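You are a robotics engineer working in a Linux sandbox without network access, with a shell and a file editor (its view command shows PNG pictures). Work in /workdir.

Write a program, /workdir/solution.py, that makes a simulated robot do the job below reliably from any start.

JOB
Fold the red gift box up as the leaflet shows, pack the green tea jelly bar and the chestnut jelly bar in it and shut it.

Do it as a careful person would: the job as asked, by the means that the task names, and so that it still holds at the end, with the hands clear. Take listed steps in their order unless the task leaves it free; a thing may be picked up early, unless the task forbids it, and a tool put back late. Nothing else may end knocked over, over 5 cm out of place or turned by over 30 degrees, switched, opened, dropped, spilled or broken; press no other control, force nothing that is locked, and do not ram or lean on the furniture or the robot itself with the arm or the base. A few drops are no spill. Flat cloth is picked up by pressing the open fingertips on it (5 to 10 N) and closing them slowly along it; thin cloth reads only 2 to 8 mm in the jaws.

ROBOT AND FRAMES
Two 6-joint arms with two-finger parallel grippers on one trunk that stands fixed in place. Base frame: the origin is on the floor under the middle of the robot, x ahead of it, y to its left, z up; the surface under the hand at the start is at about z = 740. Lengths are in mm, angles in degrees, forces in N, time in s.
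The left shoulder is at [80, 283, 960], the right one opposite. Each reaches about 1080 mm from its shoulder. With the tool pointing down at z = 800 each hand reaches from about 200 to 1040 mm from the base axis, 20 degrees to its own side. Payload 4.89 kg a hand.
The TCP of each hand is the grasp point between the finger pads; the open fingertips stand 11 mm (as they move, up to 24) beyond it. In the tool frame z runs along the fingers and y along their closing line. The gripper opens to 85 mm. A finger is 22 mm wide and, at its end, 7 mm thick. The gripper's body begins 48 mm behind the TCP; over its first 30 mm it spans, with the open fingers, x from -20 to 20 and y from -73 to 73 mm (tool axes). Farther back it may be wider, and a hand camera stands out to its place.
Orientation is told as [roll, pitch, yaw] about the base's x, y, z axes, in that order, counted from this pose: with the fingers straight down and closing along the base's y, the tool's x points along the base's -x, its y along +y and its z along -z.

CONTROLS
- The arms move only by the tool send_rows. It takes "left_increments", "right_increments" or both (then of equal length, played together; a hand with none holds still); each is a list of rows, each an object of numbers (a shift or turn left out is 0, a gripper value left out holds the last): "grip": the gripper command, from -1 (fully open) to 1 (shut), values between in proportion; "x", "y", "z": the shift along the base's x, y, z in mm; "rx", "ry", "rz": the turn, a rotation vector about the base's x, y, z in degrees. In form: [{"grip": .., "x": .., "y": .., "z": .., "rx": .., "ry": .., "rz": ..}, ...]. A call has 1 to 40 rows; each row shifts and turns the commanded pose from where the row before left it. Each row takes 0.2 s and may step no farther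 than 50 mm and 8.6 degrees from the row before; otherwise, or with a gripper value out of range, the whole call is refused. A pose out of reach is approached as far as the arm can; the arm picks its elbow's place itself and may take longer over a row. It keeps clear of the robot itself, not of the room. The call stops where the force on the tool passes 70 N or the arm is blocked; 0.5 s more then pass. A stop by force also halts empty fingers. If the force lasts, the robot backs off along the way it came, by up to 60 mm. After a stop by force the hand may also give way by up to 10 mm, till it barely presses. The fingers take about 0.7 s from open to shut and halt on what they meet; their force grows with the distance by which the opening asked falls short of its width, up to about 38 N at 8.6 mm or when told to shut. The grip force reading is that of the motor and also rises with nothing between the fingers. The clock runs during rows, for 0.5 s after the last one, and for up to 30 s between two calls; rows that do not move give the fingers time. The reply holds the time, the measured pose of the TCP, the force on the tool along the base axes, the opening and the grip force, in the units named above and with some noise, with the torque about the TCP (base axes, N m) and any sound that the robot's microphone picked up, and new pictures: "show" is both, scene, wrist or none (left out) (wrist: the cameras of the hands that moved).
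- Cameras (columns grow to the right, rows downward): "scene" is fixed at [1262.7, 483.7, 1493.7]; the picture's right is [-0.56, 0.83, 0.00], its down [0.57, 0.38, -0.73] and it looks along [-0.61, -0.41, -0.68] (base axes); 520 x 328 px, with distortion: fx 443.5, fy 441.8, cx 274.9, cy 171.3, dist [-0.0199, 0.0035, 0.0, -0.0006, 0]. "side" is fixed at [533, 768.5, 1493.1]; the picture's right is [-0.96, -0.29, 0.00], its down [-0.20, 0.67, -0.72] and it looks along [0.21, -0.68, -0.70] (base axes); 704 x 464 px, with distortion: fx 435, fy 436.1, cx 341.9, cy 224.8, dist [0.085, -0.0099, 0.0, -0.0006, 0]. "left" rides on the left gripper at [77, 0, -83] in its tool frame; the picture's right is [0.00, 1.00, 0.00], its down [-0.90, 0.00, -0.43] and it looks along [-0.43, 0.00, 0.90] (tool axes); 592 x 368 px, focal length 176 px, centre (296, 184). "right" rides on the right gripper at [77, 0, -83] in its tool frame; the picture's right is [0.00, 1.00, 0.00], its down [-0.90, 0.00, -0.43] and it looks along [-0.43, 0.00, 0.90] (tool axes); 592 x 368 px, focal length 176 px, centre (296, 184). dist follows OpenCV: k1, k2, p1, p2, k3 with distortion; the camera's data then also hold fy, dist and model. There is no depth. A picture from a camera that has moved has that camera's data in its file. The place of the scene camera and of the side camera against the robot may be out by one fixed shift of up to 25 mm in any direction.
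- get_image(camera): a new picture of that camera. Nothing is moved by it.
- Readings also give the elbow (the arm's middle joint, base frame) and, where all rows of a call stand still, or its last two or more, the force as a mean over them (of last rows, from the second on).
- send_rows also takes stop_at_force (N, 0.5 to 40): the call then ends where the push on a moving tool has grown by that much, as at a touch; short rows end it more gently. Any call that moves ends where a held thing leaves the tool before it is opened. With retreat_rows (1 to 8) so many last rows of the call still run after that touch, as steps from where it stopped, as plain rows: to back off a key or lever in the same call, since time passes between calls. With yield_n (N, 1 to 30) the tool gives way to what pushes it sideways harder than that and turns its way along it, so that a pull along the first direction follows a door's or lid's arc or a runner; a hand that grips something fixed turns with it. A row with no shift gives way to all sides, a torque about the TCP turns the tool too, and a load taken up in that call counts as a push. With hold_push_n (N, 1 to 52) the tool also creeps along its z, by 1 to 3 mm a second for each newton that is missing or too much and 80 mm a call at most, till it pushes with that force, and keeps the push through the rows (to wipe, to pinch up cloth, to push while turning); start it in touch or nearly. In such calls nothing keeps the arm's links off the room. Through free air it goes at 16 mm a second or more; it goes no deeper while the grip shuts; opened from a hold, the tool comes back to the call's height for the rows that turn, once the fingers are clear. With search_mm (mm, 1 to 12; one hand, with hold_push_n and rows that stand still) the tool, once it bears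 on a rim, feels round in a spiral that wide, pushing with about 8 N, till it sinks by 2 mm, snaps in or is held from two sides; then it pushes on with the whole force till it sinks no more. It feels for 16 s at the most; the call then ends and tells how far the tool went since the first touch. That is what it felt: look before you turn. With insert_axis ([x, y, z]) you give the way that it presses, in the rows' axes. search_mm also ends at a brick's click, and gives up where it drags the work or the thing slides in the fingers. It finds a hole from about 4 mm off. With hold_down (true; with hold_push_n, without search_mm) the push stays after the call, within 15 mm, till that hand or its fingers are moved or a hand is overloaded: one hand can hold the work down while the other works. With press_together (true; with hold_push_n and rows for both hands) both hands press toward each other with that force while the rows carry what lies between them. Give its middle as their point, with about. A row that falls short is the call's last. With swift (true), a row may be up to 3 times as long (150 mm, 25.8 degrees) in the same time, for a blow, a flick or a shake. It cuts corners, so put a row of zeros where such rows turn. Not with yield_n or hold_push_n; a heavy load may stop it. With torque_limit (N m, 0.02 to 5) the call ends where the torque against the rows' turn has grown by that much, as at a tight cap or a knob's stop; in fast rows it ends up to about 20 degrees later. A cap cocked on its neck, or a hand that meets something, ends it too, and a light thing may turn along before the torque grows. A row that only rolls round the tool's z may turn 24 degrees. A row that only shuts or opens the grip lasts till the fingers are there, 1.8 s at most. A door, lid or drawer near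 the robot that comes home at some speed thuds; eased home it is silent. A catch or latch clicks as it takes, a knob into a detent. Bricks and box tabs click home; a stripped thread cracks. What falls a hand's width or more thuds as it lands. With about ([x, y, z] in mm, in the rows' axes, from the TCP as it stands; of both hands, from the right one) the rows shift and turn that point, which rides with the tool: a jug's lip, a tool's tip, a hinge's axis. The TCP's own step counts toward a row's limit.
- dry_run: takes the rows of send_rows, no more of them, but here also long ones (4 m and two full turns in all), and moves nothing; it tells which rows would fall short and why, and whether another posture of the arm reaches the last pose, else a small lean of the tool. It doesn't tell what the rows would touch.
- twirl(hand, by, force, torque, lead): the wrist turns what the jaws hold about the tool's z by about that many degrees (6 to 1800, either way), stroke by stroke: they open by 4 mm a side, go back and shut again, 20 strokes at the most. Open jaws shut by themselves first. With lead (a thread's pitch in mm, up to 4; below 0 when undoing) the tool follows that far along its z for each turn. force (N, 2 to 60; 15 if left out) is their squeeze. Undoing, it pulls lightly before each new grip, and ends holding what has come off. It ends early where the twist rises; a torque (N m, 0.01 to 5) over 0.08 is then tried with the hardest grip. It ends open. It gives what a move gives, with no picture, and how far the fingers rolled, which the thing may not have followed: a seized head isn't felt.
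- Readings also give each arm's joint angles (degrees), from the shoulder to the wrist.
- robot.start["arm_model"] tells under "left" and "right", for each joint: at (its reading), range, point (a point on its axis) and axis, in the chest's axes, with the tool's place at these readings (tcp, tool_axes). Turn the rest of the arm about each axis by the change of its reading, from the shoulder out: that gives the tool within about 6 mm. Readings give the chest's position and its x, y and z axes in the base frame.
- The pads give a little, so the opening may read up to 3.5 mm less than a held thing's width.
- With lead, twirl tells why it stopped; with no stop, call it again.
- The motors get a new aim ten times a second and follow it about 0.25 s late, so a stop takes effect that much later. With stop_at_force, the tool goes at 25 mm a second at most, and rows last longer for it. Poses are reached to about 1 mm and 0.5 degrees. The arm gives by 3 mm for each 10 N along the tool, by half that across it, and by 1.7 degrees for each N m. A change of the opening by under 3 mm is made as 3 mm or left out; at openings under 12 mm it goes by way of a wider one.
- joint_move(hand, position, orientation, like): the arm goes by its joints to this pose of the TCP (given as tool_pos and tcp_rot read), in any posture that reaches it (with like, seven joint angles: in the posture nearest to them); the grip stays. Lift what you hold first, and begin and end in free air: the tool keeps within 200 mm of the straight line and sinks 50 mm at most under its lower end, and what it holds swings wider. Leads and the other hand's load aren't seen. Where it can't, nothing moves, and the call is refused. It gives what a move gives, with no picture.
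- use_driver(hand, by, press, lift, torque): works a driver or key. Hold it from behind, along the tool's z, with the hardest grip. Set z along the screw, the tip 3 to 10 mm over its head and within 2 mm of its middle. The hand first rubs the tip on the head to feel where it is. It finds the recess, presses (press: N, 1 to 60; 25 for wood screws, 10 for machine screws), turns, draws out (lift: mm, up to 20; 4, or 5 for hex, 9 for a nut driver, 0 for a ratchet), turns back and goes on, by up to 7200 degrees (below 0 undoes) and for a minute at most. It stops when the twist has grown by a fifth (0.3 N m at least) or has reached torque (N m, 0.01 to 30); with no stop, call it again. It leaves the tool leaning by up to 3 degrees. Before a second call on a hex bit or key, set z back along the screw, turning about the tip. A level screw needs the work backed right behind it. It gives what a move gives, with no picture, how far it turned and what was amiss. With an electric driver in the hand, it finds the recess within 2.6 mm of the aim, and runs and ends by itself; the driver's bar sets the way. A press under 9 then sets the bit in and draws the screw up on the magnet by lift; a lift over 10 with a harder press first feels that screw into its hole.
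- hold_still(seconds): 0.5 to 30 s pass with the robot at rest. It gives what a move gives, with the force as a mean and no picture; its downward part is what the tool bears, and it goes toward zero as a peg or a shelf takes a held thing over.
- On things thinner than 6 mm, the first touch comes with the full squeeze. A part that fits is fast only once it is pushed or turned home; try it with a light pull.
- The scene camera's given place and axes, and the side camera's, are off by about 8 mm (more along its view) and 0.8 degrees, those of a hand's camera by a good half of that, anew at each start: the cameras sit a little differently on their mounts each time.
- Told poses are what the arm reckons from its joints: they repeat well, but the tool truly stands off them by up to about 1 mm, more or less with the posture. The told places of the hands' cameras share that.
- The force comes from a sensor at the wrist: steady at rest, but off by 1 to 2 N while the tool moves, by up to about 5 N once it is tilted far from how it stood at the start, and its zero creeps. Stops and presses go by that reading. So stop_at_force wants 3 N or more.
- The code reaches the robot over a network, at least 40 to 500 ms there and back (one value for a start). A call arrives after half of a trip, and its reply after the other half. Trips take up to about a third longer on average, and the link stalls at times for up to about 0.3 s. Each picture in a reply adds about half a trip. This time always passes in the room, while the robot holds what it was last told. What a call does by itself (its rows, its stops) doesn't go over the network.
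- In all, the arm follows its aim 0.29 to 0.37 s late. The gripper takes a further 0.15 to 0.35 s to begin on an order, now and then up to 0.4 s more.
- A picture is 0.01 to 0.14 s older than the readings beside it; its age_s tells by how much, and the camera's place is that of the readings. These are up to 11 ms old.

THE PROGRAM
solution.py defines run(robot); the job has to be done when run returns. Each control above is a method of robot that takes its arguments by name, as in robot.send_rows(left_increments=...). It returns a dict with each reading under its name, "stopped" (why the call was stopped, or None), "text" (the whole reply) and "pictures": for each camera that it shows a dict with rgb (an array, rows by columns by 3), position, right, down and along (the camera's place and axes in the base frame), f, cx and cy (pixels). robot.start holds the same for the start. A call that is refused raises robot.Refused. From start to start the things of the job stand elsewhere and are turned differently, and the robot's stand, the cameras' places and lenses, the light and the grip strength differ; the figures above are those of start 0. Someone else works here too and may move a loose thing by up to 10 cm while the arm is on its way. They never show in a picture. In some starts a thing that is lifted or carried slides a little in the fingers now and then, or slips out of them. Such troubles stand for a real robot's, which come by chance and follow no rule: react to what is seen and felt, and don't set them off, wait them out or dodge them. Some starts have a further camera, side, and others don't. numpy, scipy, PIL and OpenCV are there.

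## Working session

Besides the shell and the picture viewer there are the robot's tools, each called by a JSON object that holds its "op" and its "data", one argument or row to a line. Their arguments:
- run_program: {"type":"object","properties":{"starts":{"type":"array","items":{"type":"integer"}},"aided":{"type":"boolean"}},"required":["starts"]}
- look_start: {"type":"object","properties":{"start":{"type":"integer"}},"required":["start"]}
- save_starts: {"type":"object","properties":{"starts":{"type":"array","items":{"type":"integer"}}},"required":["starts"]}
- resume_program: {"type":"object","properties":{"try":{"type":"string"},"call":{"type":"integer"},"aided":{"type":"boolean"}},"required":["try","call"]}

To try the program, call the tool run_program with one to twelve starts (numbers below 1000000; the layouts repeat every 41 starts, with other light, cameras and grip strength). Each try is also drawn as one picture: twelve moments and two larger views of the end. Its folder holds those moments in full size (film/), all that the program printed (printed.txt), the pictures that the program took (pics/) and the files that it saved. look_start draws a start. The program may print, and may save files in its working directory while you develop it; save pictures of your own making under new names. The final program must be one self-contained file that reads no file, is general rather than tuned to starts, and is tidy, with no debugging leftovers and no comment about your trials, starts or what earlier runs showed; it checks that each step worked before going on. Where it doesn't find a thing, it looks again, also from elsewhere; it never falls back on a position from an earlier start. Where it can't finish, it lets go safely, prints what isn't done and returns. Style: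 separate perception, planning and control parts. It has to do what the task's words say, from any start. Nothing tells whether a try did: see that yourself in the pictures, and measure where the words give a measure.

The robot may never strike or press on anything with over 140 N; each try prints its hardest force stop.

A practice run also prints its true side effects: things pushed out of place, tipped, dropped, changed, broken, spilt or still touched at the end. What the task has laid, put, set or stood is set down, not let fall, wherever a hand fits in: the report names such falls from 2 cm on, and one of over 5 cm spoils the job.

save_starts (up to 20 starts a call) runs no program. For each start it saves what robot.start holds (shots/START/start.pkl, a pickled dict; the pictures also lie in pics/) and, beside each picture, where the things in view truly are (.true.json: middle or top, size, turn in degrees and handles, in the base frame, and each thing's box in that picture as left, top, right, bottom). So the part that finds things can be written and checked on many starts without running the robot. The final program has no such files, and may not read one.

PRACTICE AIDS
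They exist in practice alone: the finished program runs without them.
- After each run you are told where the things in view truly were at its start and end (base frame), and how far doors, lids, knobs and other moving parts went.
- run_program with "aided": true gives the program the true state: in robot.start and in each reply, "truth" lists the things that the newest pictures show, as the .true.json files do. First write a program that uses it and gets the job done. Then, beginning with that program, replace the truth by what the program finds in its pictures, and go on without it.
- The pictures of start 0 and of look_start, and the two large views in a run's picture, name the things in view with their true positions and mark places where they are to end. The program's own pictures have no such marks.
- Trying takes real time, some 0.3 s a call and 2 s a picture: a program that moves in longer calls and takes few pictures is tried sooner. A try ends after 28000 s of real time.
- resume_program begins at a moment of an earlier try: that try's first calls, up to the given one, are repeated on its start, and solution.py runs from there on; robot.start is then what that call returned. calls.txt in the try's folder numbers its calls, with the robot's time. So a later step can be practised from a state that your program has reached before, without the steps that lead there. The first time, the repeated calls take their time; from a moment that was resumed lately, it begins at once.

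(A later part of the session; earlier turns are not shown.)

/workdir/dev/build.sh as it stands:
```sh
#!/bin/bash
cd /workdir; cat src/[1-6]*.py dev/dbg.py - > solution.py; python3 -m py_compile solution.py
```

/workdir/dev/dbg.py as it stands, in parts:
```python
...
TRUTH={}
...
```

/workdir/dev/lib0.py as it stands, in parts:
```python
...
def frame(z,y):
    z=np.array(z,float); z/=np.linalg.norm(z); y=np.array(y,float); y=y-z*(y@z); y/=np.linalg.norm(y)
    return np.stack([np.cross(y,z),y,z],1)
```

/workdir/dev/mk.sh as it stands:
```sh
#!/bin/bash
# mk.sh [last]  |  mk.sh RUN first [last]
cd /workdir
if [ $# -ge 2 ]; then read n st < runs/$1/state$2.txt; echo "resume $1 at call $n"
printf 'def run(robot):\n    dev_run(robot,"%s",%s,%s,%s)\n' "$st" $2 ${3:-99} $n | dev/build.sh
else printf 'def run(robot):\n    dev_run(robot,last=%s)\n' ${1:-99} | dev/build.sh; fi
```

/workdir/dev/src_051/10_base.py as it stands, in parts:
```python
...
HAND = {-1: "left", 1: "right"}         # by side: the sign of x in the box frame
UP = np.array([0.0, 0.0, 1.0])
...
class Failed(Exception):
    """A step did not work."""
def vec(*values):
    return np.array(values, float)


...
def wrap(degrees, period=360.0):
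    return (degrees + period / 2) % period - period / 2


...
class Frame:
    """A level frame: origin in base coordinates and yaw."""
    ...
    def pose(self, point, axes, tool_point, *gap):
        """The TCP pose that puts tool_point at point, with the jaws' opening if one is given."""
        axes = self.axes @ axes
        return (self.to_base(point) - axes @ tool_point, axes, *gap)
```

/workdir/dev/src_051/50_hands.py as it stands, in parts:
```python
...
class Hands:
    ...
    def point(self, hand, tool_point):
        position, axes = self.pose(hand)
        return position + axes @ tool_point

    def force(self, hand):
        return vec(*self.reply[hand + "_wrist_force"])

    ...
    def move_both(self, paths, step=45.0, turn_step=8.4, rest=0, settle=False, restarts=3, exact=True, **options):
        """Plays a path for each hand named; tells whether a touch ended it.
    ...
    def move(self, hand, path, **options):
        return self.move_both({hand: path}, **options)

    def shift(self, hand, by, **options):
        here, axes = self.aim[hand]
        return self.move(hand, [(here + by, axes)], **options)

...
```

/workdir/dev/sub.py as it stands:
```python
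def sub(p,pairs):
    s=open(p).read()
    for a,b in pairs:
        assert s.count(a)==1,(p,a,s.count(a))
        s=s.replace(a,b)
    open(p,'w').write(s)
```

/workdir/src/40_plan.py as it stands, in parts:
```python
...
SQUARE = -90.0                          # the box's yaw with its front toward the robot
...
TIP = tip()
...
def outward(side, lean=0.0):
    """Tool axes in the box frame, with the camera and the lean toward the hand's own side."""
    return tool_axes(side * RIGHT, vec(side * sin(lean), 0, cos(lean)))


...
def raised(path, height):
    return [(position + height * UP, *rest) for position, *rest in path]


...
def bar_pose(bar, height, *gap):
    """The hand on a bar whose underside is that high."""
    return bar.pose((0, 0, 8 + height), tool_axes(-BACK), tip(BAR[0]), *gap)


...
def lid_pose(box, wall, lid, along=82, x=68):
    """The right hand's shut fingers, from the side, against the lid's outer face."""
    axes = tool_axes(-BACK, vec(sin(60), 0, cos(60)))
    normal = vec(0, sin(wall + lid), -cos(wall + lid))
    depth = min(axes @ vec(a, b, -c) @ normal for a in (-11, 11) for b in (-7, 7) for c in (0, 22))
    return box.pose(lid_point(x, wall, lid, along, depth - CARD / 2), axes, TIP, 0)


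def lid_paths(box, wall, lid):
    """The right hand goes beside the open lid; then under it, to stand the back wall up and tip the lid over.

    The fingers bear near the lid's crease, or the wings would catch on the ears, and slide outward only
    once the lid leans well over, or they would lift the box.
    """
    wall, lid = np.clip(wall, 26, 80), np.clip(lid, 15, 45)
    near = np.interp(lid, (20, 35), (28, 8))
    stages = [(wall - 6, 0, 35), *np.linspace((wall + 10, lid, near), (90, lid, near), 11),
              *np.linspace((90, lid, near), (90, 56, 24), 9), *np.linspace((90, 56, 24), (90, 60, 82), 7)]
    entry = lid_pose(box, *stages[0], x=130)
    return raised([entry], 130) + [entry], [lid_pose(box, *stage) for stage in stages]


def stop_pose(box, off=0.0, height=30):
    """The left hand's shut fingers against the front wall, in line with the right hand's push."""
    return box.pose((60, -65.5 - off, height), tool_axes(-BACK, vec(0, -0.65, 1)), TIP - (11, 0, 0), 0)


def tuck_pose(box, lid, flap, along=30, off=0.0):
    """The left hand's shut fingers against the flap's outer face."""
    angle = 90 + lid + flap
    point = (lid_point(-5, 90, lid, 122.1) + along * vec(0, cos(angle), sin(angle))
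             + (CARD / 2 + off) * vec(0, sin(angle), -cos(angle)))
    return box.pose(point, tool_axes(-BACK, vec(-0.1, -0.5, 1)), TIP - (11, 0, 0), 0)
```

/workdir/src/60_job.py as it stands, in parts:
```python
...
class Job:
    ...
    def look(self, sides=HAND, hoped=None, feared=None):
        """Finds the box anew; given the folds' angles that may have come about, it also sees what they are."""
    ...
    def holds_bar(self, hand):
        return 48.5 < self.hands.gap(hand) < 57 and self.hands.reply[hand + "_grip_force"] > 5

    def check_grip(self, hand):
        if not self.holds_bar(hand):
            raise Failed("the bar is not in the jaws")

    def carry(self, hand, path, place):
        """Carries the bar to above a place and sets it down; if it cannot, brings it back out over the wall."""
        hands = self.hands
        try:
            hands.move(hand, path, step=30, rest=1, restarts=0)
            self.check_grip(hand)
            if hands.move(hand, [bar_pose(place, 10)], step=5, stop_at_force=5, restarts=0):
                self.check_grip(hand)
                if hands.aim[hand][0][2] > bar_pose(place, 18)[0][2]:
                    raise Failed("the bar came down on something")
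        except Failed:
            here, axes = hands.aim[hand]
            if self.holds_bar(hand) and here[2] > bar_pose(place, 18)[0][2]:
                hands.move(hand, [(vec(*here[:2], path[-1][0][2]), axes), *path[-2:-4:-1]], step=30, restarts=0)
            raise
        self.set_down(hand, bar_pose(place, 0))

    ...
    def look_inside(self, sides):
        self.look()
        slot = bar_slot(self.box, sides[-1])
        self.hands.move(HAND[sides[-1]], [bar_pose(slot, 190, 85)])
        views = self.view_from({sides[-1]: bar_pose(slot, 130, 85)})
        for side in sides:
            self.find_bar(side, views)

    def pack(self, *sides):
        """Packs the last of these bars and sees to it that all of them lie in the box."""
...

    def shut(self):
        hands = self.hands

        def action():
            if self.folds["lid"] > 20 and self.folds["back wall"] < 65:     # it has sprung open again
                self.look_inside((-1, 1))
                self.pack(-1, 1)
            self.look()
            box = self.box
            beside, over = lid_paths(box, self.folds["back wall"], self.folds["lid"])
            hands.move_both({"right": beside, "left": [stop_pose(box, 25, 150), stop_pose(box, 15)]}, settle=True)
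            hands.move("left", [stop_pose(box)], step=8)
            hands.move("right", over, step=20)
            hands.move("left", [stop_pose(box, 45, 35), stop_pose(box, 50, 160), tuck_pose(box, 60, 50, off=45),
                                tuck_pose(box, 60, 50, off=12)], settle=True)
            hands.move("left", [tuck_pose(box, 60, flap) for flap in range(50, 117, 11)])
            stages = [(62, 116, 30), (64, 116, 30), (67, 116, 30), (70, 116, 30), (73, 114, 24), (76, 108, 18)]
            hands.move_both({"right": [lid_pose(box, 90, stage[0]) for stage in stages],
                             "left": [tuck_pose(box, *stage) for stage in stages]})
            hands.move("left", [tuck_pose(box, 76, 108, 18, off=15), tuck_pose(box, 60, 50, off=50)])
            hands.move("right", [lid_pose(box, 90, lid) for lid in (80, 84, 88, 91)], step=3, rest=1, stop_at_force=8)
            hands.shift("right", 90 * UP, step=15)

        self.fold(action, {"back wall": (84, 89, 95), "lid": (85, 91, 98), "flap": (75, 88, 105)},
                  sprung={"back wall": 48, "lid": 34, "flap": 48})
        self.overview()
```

```bash
cd /workdir; cp -r src dev/src_056; python3 - <<'EOF'
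import sys; sys.path.insert(0,'dev')
from sub import sub
sub('src/60_job.py',[('''        hands = self.hands
        try:
            hands.move(hand, path, step=30, rest=1, restarts=0)
            self.check_grip(hand)
            if hands.move(hand, [bar_pose(place, 10)], step=5, stop_at_force=5, restarts=0):
                self.check_grip(hand)
                if hands.aim[hand][0][2] > bar_pose(place, 18)[0][2]:
                    raise Failed("the bar came down on something")
        except Failed:
            here, axes = hands.aim[hand]
            if self.holds_bar(hand) and here[2] > bar_pose(place, 18)[0][2]:
                hands.move(hand, [(vec(*here[:2], path[-1][0][2]), axes), *path[-2:-4:-1]], step=30, restarts=0)
            raise
''','''        hands, low, height = self.hands, bar_pose(place, 18)[0][2], np.inf
        try:
            hands.move(hand, path, step=30, rest=1, restarts=0)
            self.check_grip(hand)
            while height > low and hands.move(hand, [bar_pose(place, 10)], step=5, stop_at_force=5, restarts=0):
                self.check_grip(hand)
                before, height = height, hands.aim[hand][0][2]
                if height > before - 3:     # a single stop may be just the jolt of the bar sliding in the jaws
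                    raise Failed("the bar came down on something")
        except Failed:
            here, axes = hands.aim[hand]
            if self.holds_bar(hand) and here[2] > low:
                over_wall = raised([(vec(*here[:2], path[-1][0][2]), axes), path[-2]], 30)
                hands.move(hand, over_wall + path[-3:-2], step=30, restarts=0)
            raise
'''),
('''    def shut(self):
        hands = self.hands

        def action():
            if self.folds["lid"] > 20 and self.folds["back wall"] < 65:     # it has sprung open again
                self.look_inside((-1, 1))
                self.pack(-1, 1)
            self.look()
            box = self.box
            beside, over = lid_paths(box, self.folds["back wall"], self.folds["lid"])
            hands.move_both({"right": beside, "left": [stop_pose(box, 25, 150), stop_pose(box, 15)]}, settle=True)
            hands.move("left", [stop_pose(box)], step=8)
            hands.move("right", over, step=20)
            hands.move("left", [stop_pose(box, 45, 35), stop_pose(box, 50, 160), tuck_pose(box, 60, 50, off=45),
                                tuck_pose(box, 60, 50, off=12)], settle=True)
            hands.move("left", [tuck_pose(box, 60, flap) for flap in range(50, 117, 11)])
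            stages = [(62, 116, 30), (64, 116, 30), (67, 116, 30), (70, 116, 30), (73, 114, 24), (76, 108, 18)]
            hands.move_both({"right": [lid_pose(box, 90, stage[0]) for stage in stages],
                             "left": [tuck_pose(box, *stage) for stage in stages]})
            hands.move("left", [tuck_pose(box, 76, 108, 18, off=15), tuck_pose(box, 60, 50, off=50)])
            hands.move("right", [lid_pose(box, 90, lid) for lid in (80, 84, 88, 91)], step=3, rest=1, stop_at_force=8)
            hands.shift("right", 90 * UP, step=15)

''','''    def square_up(self):
        """Spreads the sides from inside with both hands and, holding the box so, slides it back to its place."""
        hands, box, place = self.hands, self.box, self.places.shut
        hands.move_both(spread_paths([box], (75, 150), (62, 38)), settle=True)
        hands.move_both(spread_paths([box], (84, 38)), step=2, stop_at_force=4)
        width = np.linalg.norm(hands.point("left", TIP) - hands.point("right", TIP))
        frames = [Frame(box.origin + share * (place.origin - box.origin), box.yaw + share * wrap(place.yaw - box.yaw))
                  for share in np.linspace(0, 1, 9)]
        hands.move_both(spread_paths(frames, (width / 2 + 1, 38)), step=15)
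        hands.move_both(spread_paths([place], (62, 38), (75, 150)))
        self.box = place
        self.look()

    def tip_lid_over(self):
        """Stands the back wall up and tips the lid over the box; tells whether the wings went in."""
        hands, box = self.hands, self.box
        beside, over, outward_on_lid = lid_paths(box, self.folds["back wall"], self.folds["lid"])
        hands.move_both({"right": beside, "left": [stop_pose(box, 25, 150), stop_pose(box, 15)]}, settle=True)
        hands.move("left", [stop_pose(box)], step=8)
        free = hands.force("right")
        hands.move("right", over, step=20, rest=1)
        went_in = np.linalg.norm(hands.force("right") - free) < 7.5
        hands.move("right", outward_on_lid if went_in else (beside + over)[::-1], step=20)
        hands.move("left", [stop_pose(box, 45, 35), stop_pose(box, 50, 160)])
        return went_in

    def tuck_flap_in(self):
        """The left hand bends the flap in behind the front wall while the right one presses the lid down."""
        hands, box = self.hands, self.box
        hands.move("left", [tuck_pose(box, 60, 50, off=45), tuck_pose(box, 60, 50, off=12)], settle=True)
        hands.move("left", [tuck_pose(box, 60, flap) for flap in range(50, 117, 11)])
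        stages = [(62, 116, 30), (64, 116, 30), (67, 116, 30), (70, 116, 30), (73, 114, 24), (76, 108, 18)]
        hands.move_both({"right": [lid_pose(box, 90, stage[0]) for stage in stages],
                         "left": [tuck_pose(box, *stage) for stage in stages]})
        hands.move("left", [tuck_pose(box, 76, 108, 18, off=15), tuck_pose(box, 60, 50, off=50)])
        hands.move("right", [lid_pose(box, 90, lid) for lid in (80, 84, 88, 91)], step=3, rest=1, stop_at_force=8)
        hands.shift("right", 90 * UP, step=15)

    def shut(self):
        tried = []

        def action():
            lies_open = self.folds["back wall"] < 65
            if tried and lies_open:
                self.look_inside((-1, 1))
                self.pack(-1, 1)
            self.look()
            astray = (np.linalg.norm(self.box.origin - self.places.shut.origin) > 40
                      or abs(wrap(self.box.yaw - SQUARE)) > 15)
            if lies_open and (tried or astray):
                self.square_up()
            tried.append(True)
            if self.tip_lid_over():
                self.tuck_flap_in()

''')])
sub('src/40_plan.py',[('''    """The right hand goes beside the open lid; then under it, to stand the back wall up and tip the lid over.
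''','''    """The right hand goes beside the open lid; under it, to stand the back wall up and tip the lid over; out on it.
'''),('''              *np.linspace((90, lid, near), (90, 56, 24), 9), *np.linspace((90, 56, 24), (90, 60, 82), 7)]
    entry = lid_pose(box, *stages[0], x=130)
    return raised([entry], 130) + [entry], [lid_pose(box, *stage) for stage in stages]
''','''              *np.linspace((90, lid, near), (90, 56, 24), 9)]
    entry = lid_pose(box, *stages[0], x=130)
    return (raised([entry], 130) + [entry], [lid_pose(box, *stage) for stage in stages],
            [lid_pose(box, *stage) for stage in np.linspace((90, 56, 24), (90, 60, 82), 7)])


def spread_paths(frames, *points):
    """Both hands' shut fingers inside the box, at (distance from its middle, height) in each of its frames."""
    return {hand: [frame.pose((side * x, -15, z), outward(side, 15), TIP, 0) for frame in frames for x, z in points]
            for side, hand in HAND.items()}
''')])
EOF
dev/mkt.sh 056_start28 13 <<'EOF'
def test(job):
    print('went in',job.tip_lid_over() if not job.look() else None)
    job.look(hoped={"back wall": 89, "lid": 91, "flap": 88},feared={"back wall": 48, "lid": 34, "flap": 48})
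    print(job.folds)
    job.square_up()
    print({k:v.get('now') for k,v in TRUTH.items()})
    job.shut()
EOF
```

```text
resume 056_start28 at call 308
```

{"op": "resume_program", "data": {
  "try": "056_start28",
  "call": 308,
  "aided": true
}}

```text
start 28: the program ran to its end; ended at 654 s after 38 calls; force stops 0; side effects: none; picture: runs/058_start28/film.png
truly, at the start (base frame, mm): red gift box middle [723.0, -34.0, 741.0], turned -27.0 degrees; green tea jelly bar middle [669.0, 282.0, 751.0], turned -103.0 degrees; red gift box inside top [724.0, -33.0, 742.0], turned -27.0 degrees; chestnut jelly bar middle [890.0, -278.0, 751.0], turned -5.0 degrees; red gift box left lid wing middle [711.0, 176.0, 741.0], turned to 0.0 degrees (shut 90.0, open 0.0); red gift box inner wall middle [656.0, -165.0, 741.0], turned to -0.0 degrees (shut 90.0, open 0.0); red gift box left back ear middle [661.0, 99.0, 741.0], turned to 0.0 degrees (shut 90.0, open 0.0); red gift box wall top middle [669.0, -140.0, 741.0], turned to -0.0 degrees (shut 90.0, open 0.0); red gift box front wall middle [682.0, -115.0, 741.0], turned to -0.0 degrees (shut 90.0, open 0.0); red gift box left front ear middle [578.0, -62.0, 741.0], turned to -0.0 degrees (shut 90.0, open 0.0); red gift box lid middle [805.0, 124.0, 741.0], turned to 0.0 degrees (shut 90.0, open 0.0); red gift box left side middle [619.0, 20.0, 741.0], turned to -0.0 degrees (shut 90.0, open 0.0); red gift box back wall middle [765.0, 47.0, 741.0], turned to -0.0 degrees (shut 90.0, open 0.0); red gift box lid flap middle [843.0, 198.0, 741.0], turned to -0.0 degrees (shut 90.0, open 0.0); red gift box right front ear middle [785.0, -169.0, 741.0], turned to -0.0 degrees (shut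 90.0, open 0.0); red gift box right side middle [828.0, -88.0, 741.0], turned to -0.0 degrees (shut 90.0, open 0.0)
truly, at the end (base frame, mm): red gift box middle [560.0, 0.0, 741.0], turned -90.0 degrees; green tea jelly bar middle [558.0, 37.0, 753.0], turned -90.0 degrees; red gift box inside top [561.0, 0.0, 742.0], turned -90.0 degrees; chestnut jelly bar middle [563.0, -35.0, 753.0], turned -92.0 degrees; red gift box right back ear middle [621.0, -64.0, 767.0], turned to 90.4 degrees (shut 90.0, open 0.0); red gift box left lid wing middle [562.0, 88.0, 773.0], turned to 88.0 degrees (shut 90.0, open 0.0); red gift box right lid wing middle [561.0, -89.0, 773.0], turned to 88.0 degrees (shut 90.0, open 0.0); red gift box left side middle [560.0, 91.0, 767.0], turned to 89.3 degrees (shut 90.0, open 0.0); red gift box right side middle [559.0, -92.0, 767.0], turned to 89.3 degrees (shut 90.0, open 0.0); red gift box lid middle [565.0, 0.0, 792.0], turned to 92.3 degrees (shut 90.0, open 0.0); red gift box back wall middle [625.0, -1.0, 767.0], turned to 88.3 degrees (shut 90.0, open 0.0)
truly, parts that move: red gift box left lid wing turns from 90 (shut) to 0 (open) degrees: 0 at the start, 0 to 88 on the way, 88 at the end; red gift box inner wall turns from 90 (shut) to 0 (open) degrees: -0 at the start, -0 to 93.5 on the way, 93.5 at the end; red gift box left back ear turns from 90 (shut) to 0 (open) degrees: 0 at the start, 0 to 98.1 on the way, 90.4 at the end; red gift box wall top turns from 90 (shut) to 0 (open) degrees: -0 at the start, -0 to 85.8 on the way, 85.7 at the end; red gift box front wall turns from 90 (shut) to 0 (open) degrees: -0 at the start, -0 to 90.5 on the way, 89.5 at the end; red gift box left front ear turns from 90 (shut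) to 0 (open) degrees: -0 at the start, -0 to -0 on the way, -0 at the end; red gift box lid turns from 90 (shut) to 0 (open) degrees: 0 at the start, -1.9 to 92.3 on the way, 92.3 at the end; red gift box left side turns from 90 (shut) to 0 (open) degrees: -0 at the start, -0 to 90.8 on the way, 89.3 at the end
went in False
{'left side': np.float64(87.44270586131127), 'left front ear': 90, 'left back ear': np.float64(89.2109209022917), 'right side': np.float64(90.4336847608392), 'right front ear': 90, 'right back ear': np.float64(92.00111766178262), 'front wall': np.float64(88.17176667920494), 'wall top': np.float64(86.89686103491377), 'inner wall': np.float64(92.0), 'left wing': np.float64(90.78424952419827), 'right wing': np.float64(89.61387595191356), 'flap': np.float64(56.771919218405635), 'back wall': np.float64(40.85169269931656), 'lid': np.float64(17.49368789811147)}
{'red gift box': None, 'green tea jelly bar': None, 'inside': None, 'chestnut jelly bar': None, 'wall top': 85.8, 'right side': 88.9, 'right back ear': 90.1, 'inner wall': 93.4, 'front wall': 89.5, 'back wall': 42.6, 'left back ear': 88.5, 'left side': 88.9, 'right wing': 86.5, 'lid': 15.2, 'left wing': 86.1, 'flap': 57.1}
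```

```bash
cd /workdir; grep -v get_image runs/058_start28/log.txt | cut -c1-230
```

```text
309 t=574.7 l[16] [588.0, 278.9, 976.0] F[0.8, 0.7, 0.5] g0.0/27.0 r[16] [587.8, 33.5, 976.2] F[-1.2, 1.7, 1.1] g0.0/27.5 
  look311 [569.8 164.2] -115.0 a=0.69 err[-0.2  0.2] -2.0 
312 t=580.3 l[19] [450.8, 153.4, 785.2] F[-0.8, 1.7, 0.4] g0.0/27.1 r[19] [644.9, -36.3, 765.1] F[-1.0, 1.7, 2.2] g0.0/27.8 
313 t=581.4 l[2] [465.4, 146.7, 784.4] F[-1.5, 1.4, 0.5] g0.0/27.2 (r F[-1.0, 2.0, 2.4]) 
314 t=587.4 (l F[-5.8, 4.5, 0.6]) r[26] [581.9, 60.0, 831.6] F[6.1, -3.2, 6.9] g0.0/27.3 
315 t=594.7 (l F[-1.4, 1.7, 0.3]) r[33] [645.6, -37.1, 895.3] F[-2.0, 1.6, 1.2] g0.0/27.5 
316 t=597.3 l[5] [420.8, 167.0, 914.5] F[-0.9, 1.1, 1.1] g0.0/27.1 (r F[-1.3, 1.7, 1.1]) 
317 t=601.3 l[16] [589.1, 276.6, 976.0] F[0.8, 0.4, 0.6] g0.0/27.8 r[16] [587.9, 34.0, 977.1] F[-1.0, 1.6, 0.8] g0.0/27.4 
  look319 none BW=89/43 LID=91/15 FL=88/57
  look319 [568.7 165. ] -114.3 a=0.97 err[-0.3  1. ] -0.3 BW=41/43 LID=17/15 FL=57/57
  look319 [568.6 165. ] -114.3 a=0.97 err[-0.4  1. ] -0.3 BW=43/43 LID=14/15 FL=58/57
320 t=606.1 l[9] [581.5, 233.7, 801.8] F[0.6, 0.6, -0.3] g0.0/27.6 r[9] [527.3, 109.9, 801.3] F[-0.3, 0.5, 1.0] g0.0/27.6 
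321 t=608.7 l[12] [588.6, 246.5, 802.0] F[0.5, -0.3, -0.3] g0.0/23.7 r[12] [521.0, 96.9, 801.7] F[-0.2, 2.0, 0.8] g0.0/25.2 stopped in row 10 (right hand): F
322 t=612.8 l[17] [545.0, 82.1, 801.6] F[0.6, -1.8, -0.7] g0.0/23.8 r[17] [545.4, -82.1, 801.6] F[-0.3, 5.0, 0.4] g0.0/24.1 
323 t=614.3 l[4] [544.7, 80.6, 913.5] F[0.6, 0.7, -0.4] g0.0/27.5 r[4] [545.6, -80.8, 913.3] F[-0.1, 1.6, 0.4] g0.0/27.2 
324 t=615.8 l[4] [579.6, 121.3, 976.3] F[0.6, 1.0, 0.3] g0.0/27.4 r[4] [579.8, -122.0, 976.3] F[-1.2, 1.9, 1.0] g0.0/27.9 
  look326 [559.9   0.3] -89.9 a=0.95 err[-0.1  0.3] 0.1 
327 t=617.6 l[3] [579.8, 122.5, 976.3] F[0.8, 0.6, -0.1] g0.0/27.4 r[3] [580.5, -121.0, 976.2] F[-1.5, 2.0, 1.4] g0.0/27.7 
  look329 [560.1   0.1] -89.9 a=0.95 err[0.1 0.1] 0.1 
330 t=622.3 l[17] [458.1, -60.2, 783.8] F[-1.1, 1.0, 0.2] g0.0/27.6 r[17] [707.6, -151.4, 785.5] F[-2.3, 2.1, 2.4] g0.0/27.3 
331 t=623.4 l[2] [471.8, -60.3, 785.2] F[-1.4, 1.0, -0.1] g0.0/27.4 (r F[-2.2, 2.1, 2.3]) 
332 t=629.3 (l F[-3.9, 0.9, -0.1]) r[26] [612.0, -88.6, 829.0] F[-0.9, 3.4, 5.3] g0.0/27.5 
333 t=631.4 (l F[-3.0, 0.5, 0.0]) r[7] [559.3, -88.3, 855.8] F[-1.0, 2.0, 2.4] g0.0/27.3 
334 t=633.1 l[5] [421.5, -60.0, 915.1] F[-1.1, 1.3, -0.1] g0.0/27.9 (r F[-1.3, 2.0, 2.5]) 
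335 t=634.9 l[5] [465.5, 6.9, 873.2] F[-0.6, 1.2, 0.2] g0.0/27.5 (r F[-1.7, 2.0, 2.4]) 
336 t=637.1 l[7] [495.2, 6.4, 840.8] F[-2.6, 0.6, 0.3] g0.0/23.9 (r F[-1.4, 2.2, 3.6]) 
337 t=639.0 l[6] [486.0, 6.7, 821.3] F[-2.2, 1.0, -0.1] g0.0/24.1 r[6] [547.7, -88.4, 834.8] F[-0.8, 2.8, 4.2] g0.0/27.2 
338 t=640.3 l[3] [452.7, 6.6, 907.8] F[-0.4, 1.3, 0.0] g0.0/27.6 (r F[-2.0, 2.1, 3.1]) 
339 t=643.5 (l F[-0.4, 0.9, 0.2]) r[12] [542.4, -88.6, 811.4] F[-1.3, 1.1, 4.0] g0.0/27.4 
340 t=645.4 (l F[-0.4, 1.0, 0.0]) r[6] [542.2, -88.7, 901.0] F[-1.9, 2.1, 1.8] g0.0/26.9 
341 t=648.9 l[14] [580.0, 121.9, 976.7] F[0.9, 0.4, 0.3] g0.0/27.9 r[14] [580.0, -122.0, 976.7] F[-1.4, 2.1, 0.9] g0.0/27.2 
  look343 [560.    0.1] -90.5 a=0.97 err[0.  0.1] -0.5 BW=89/88 LID=90/92 FL=88/88
  look343 none BW=48/88 LID=34/92 FL=48/88
  look343 none BW=41/88 LID=17/92 FL=57/88
344 t=653.9 l[14] [726.1, 220.4, 1129.9] F[0.6, -0.3, -0.9] g85.2/0.1 r[14] [725.7, -220.6, 1129.9] F[0.1, 0.8, -0.5] g84.9/0.0 
```

View /workdir/runs/058_start28/film.png

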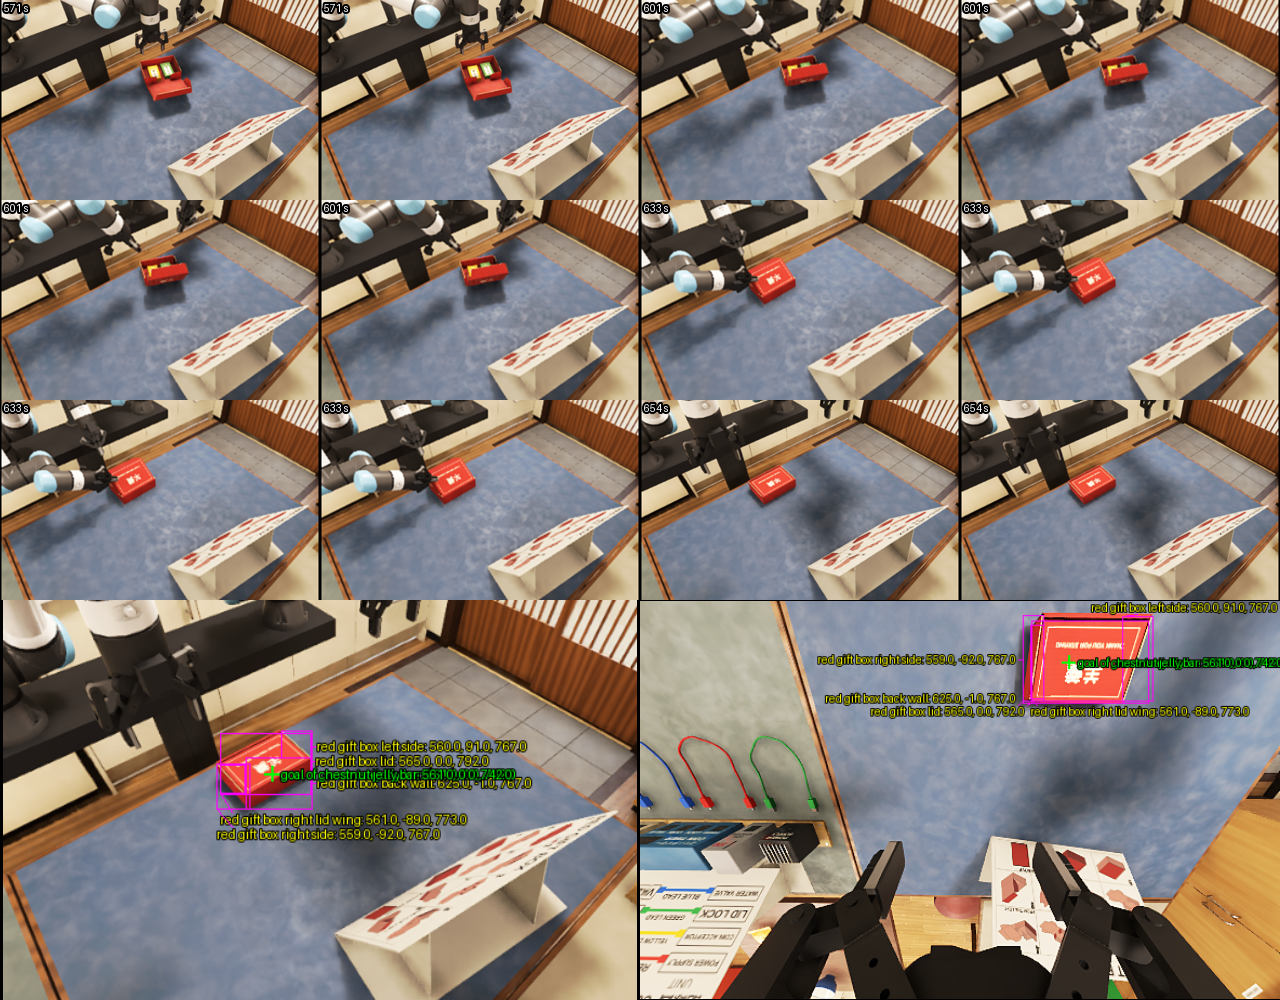

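```bash
cd /workdir; dev/mk.sh; python3 -m pyflakes solution.py 2>/dev/null | head; awk 'length>120' src/*.py | head
```

```text
(no output)
```

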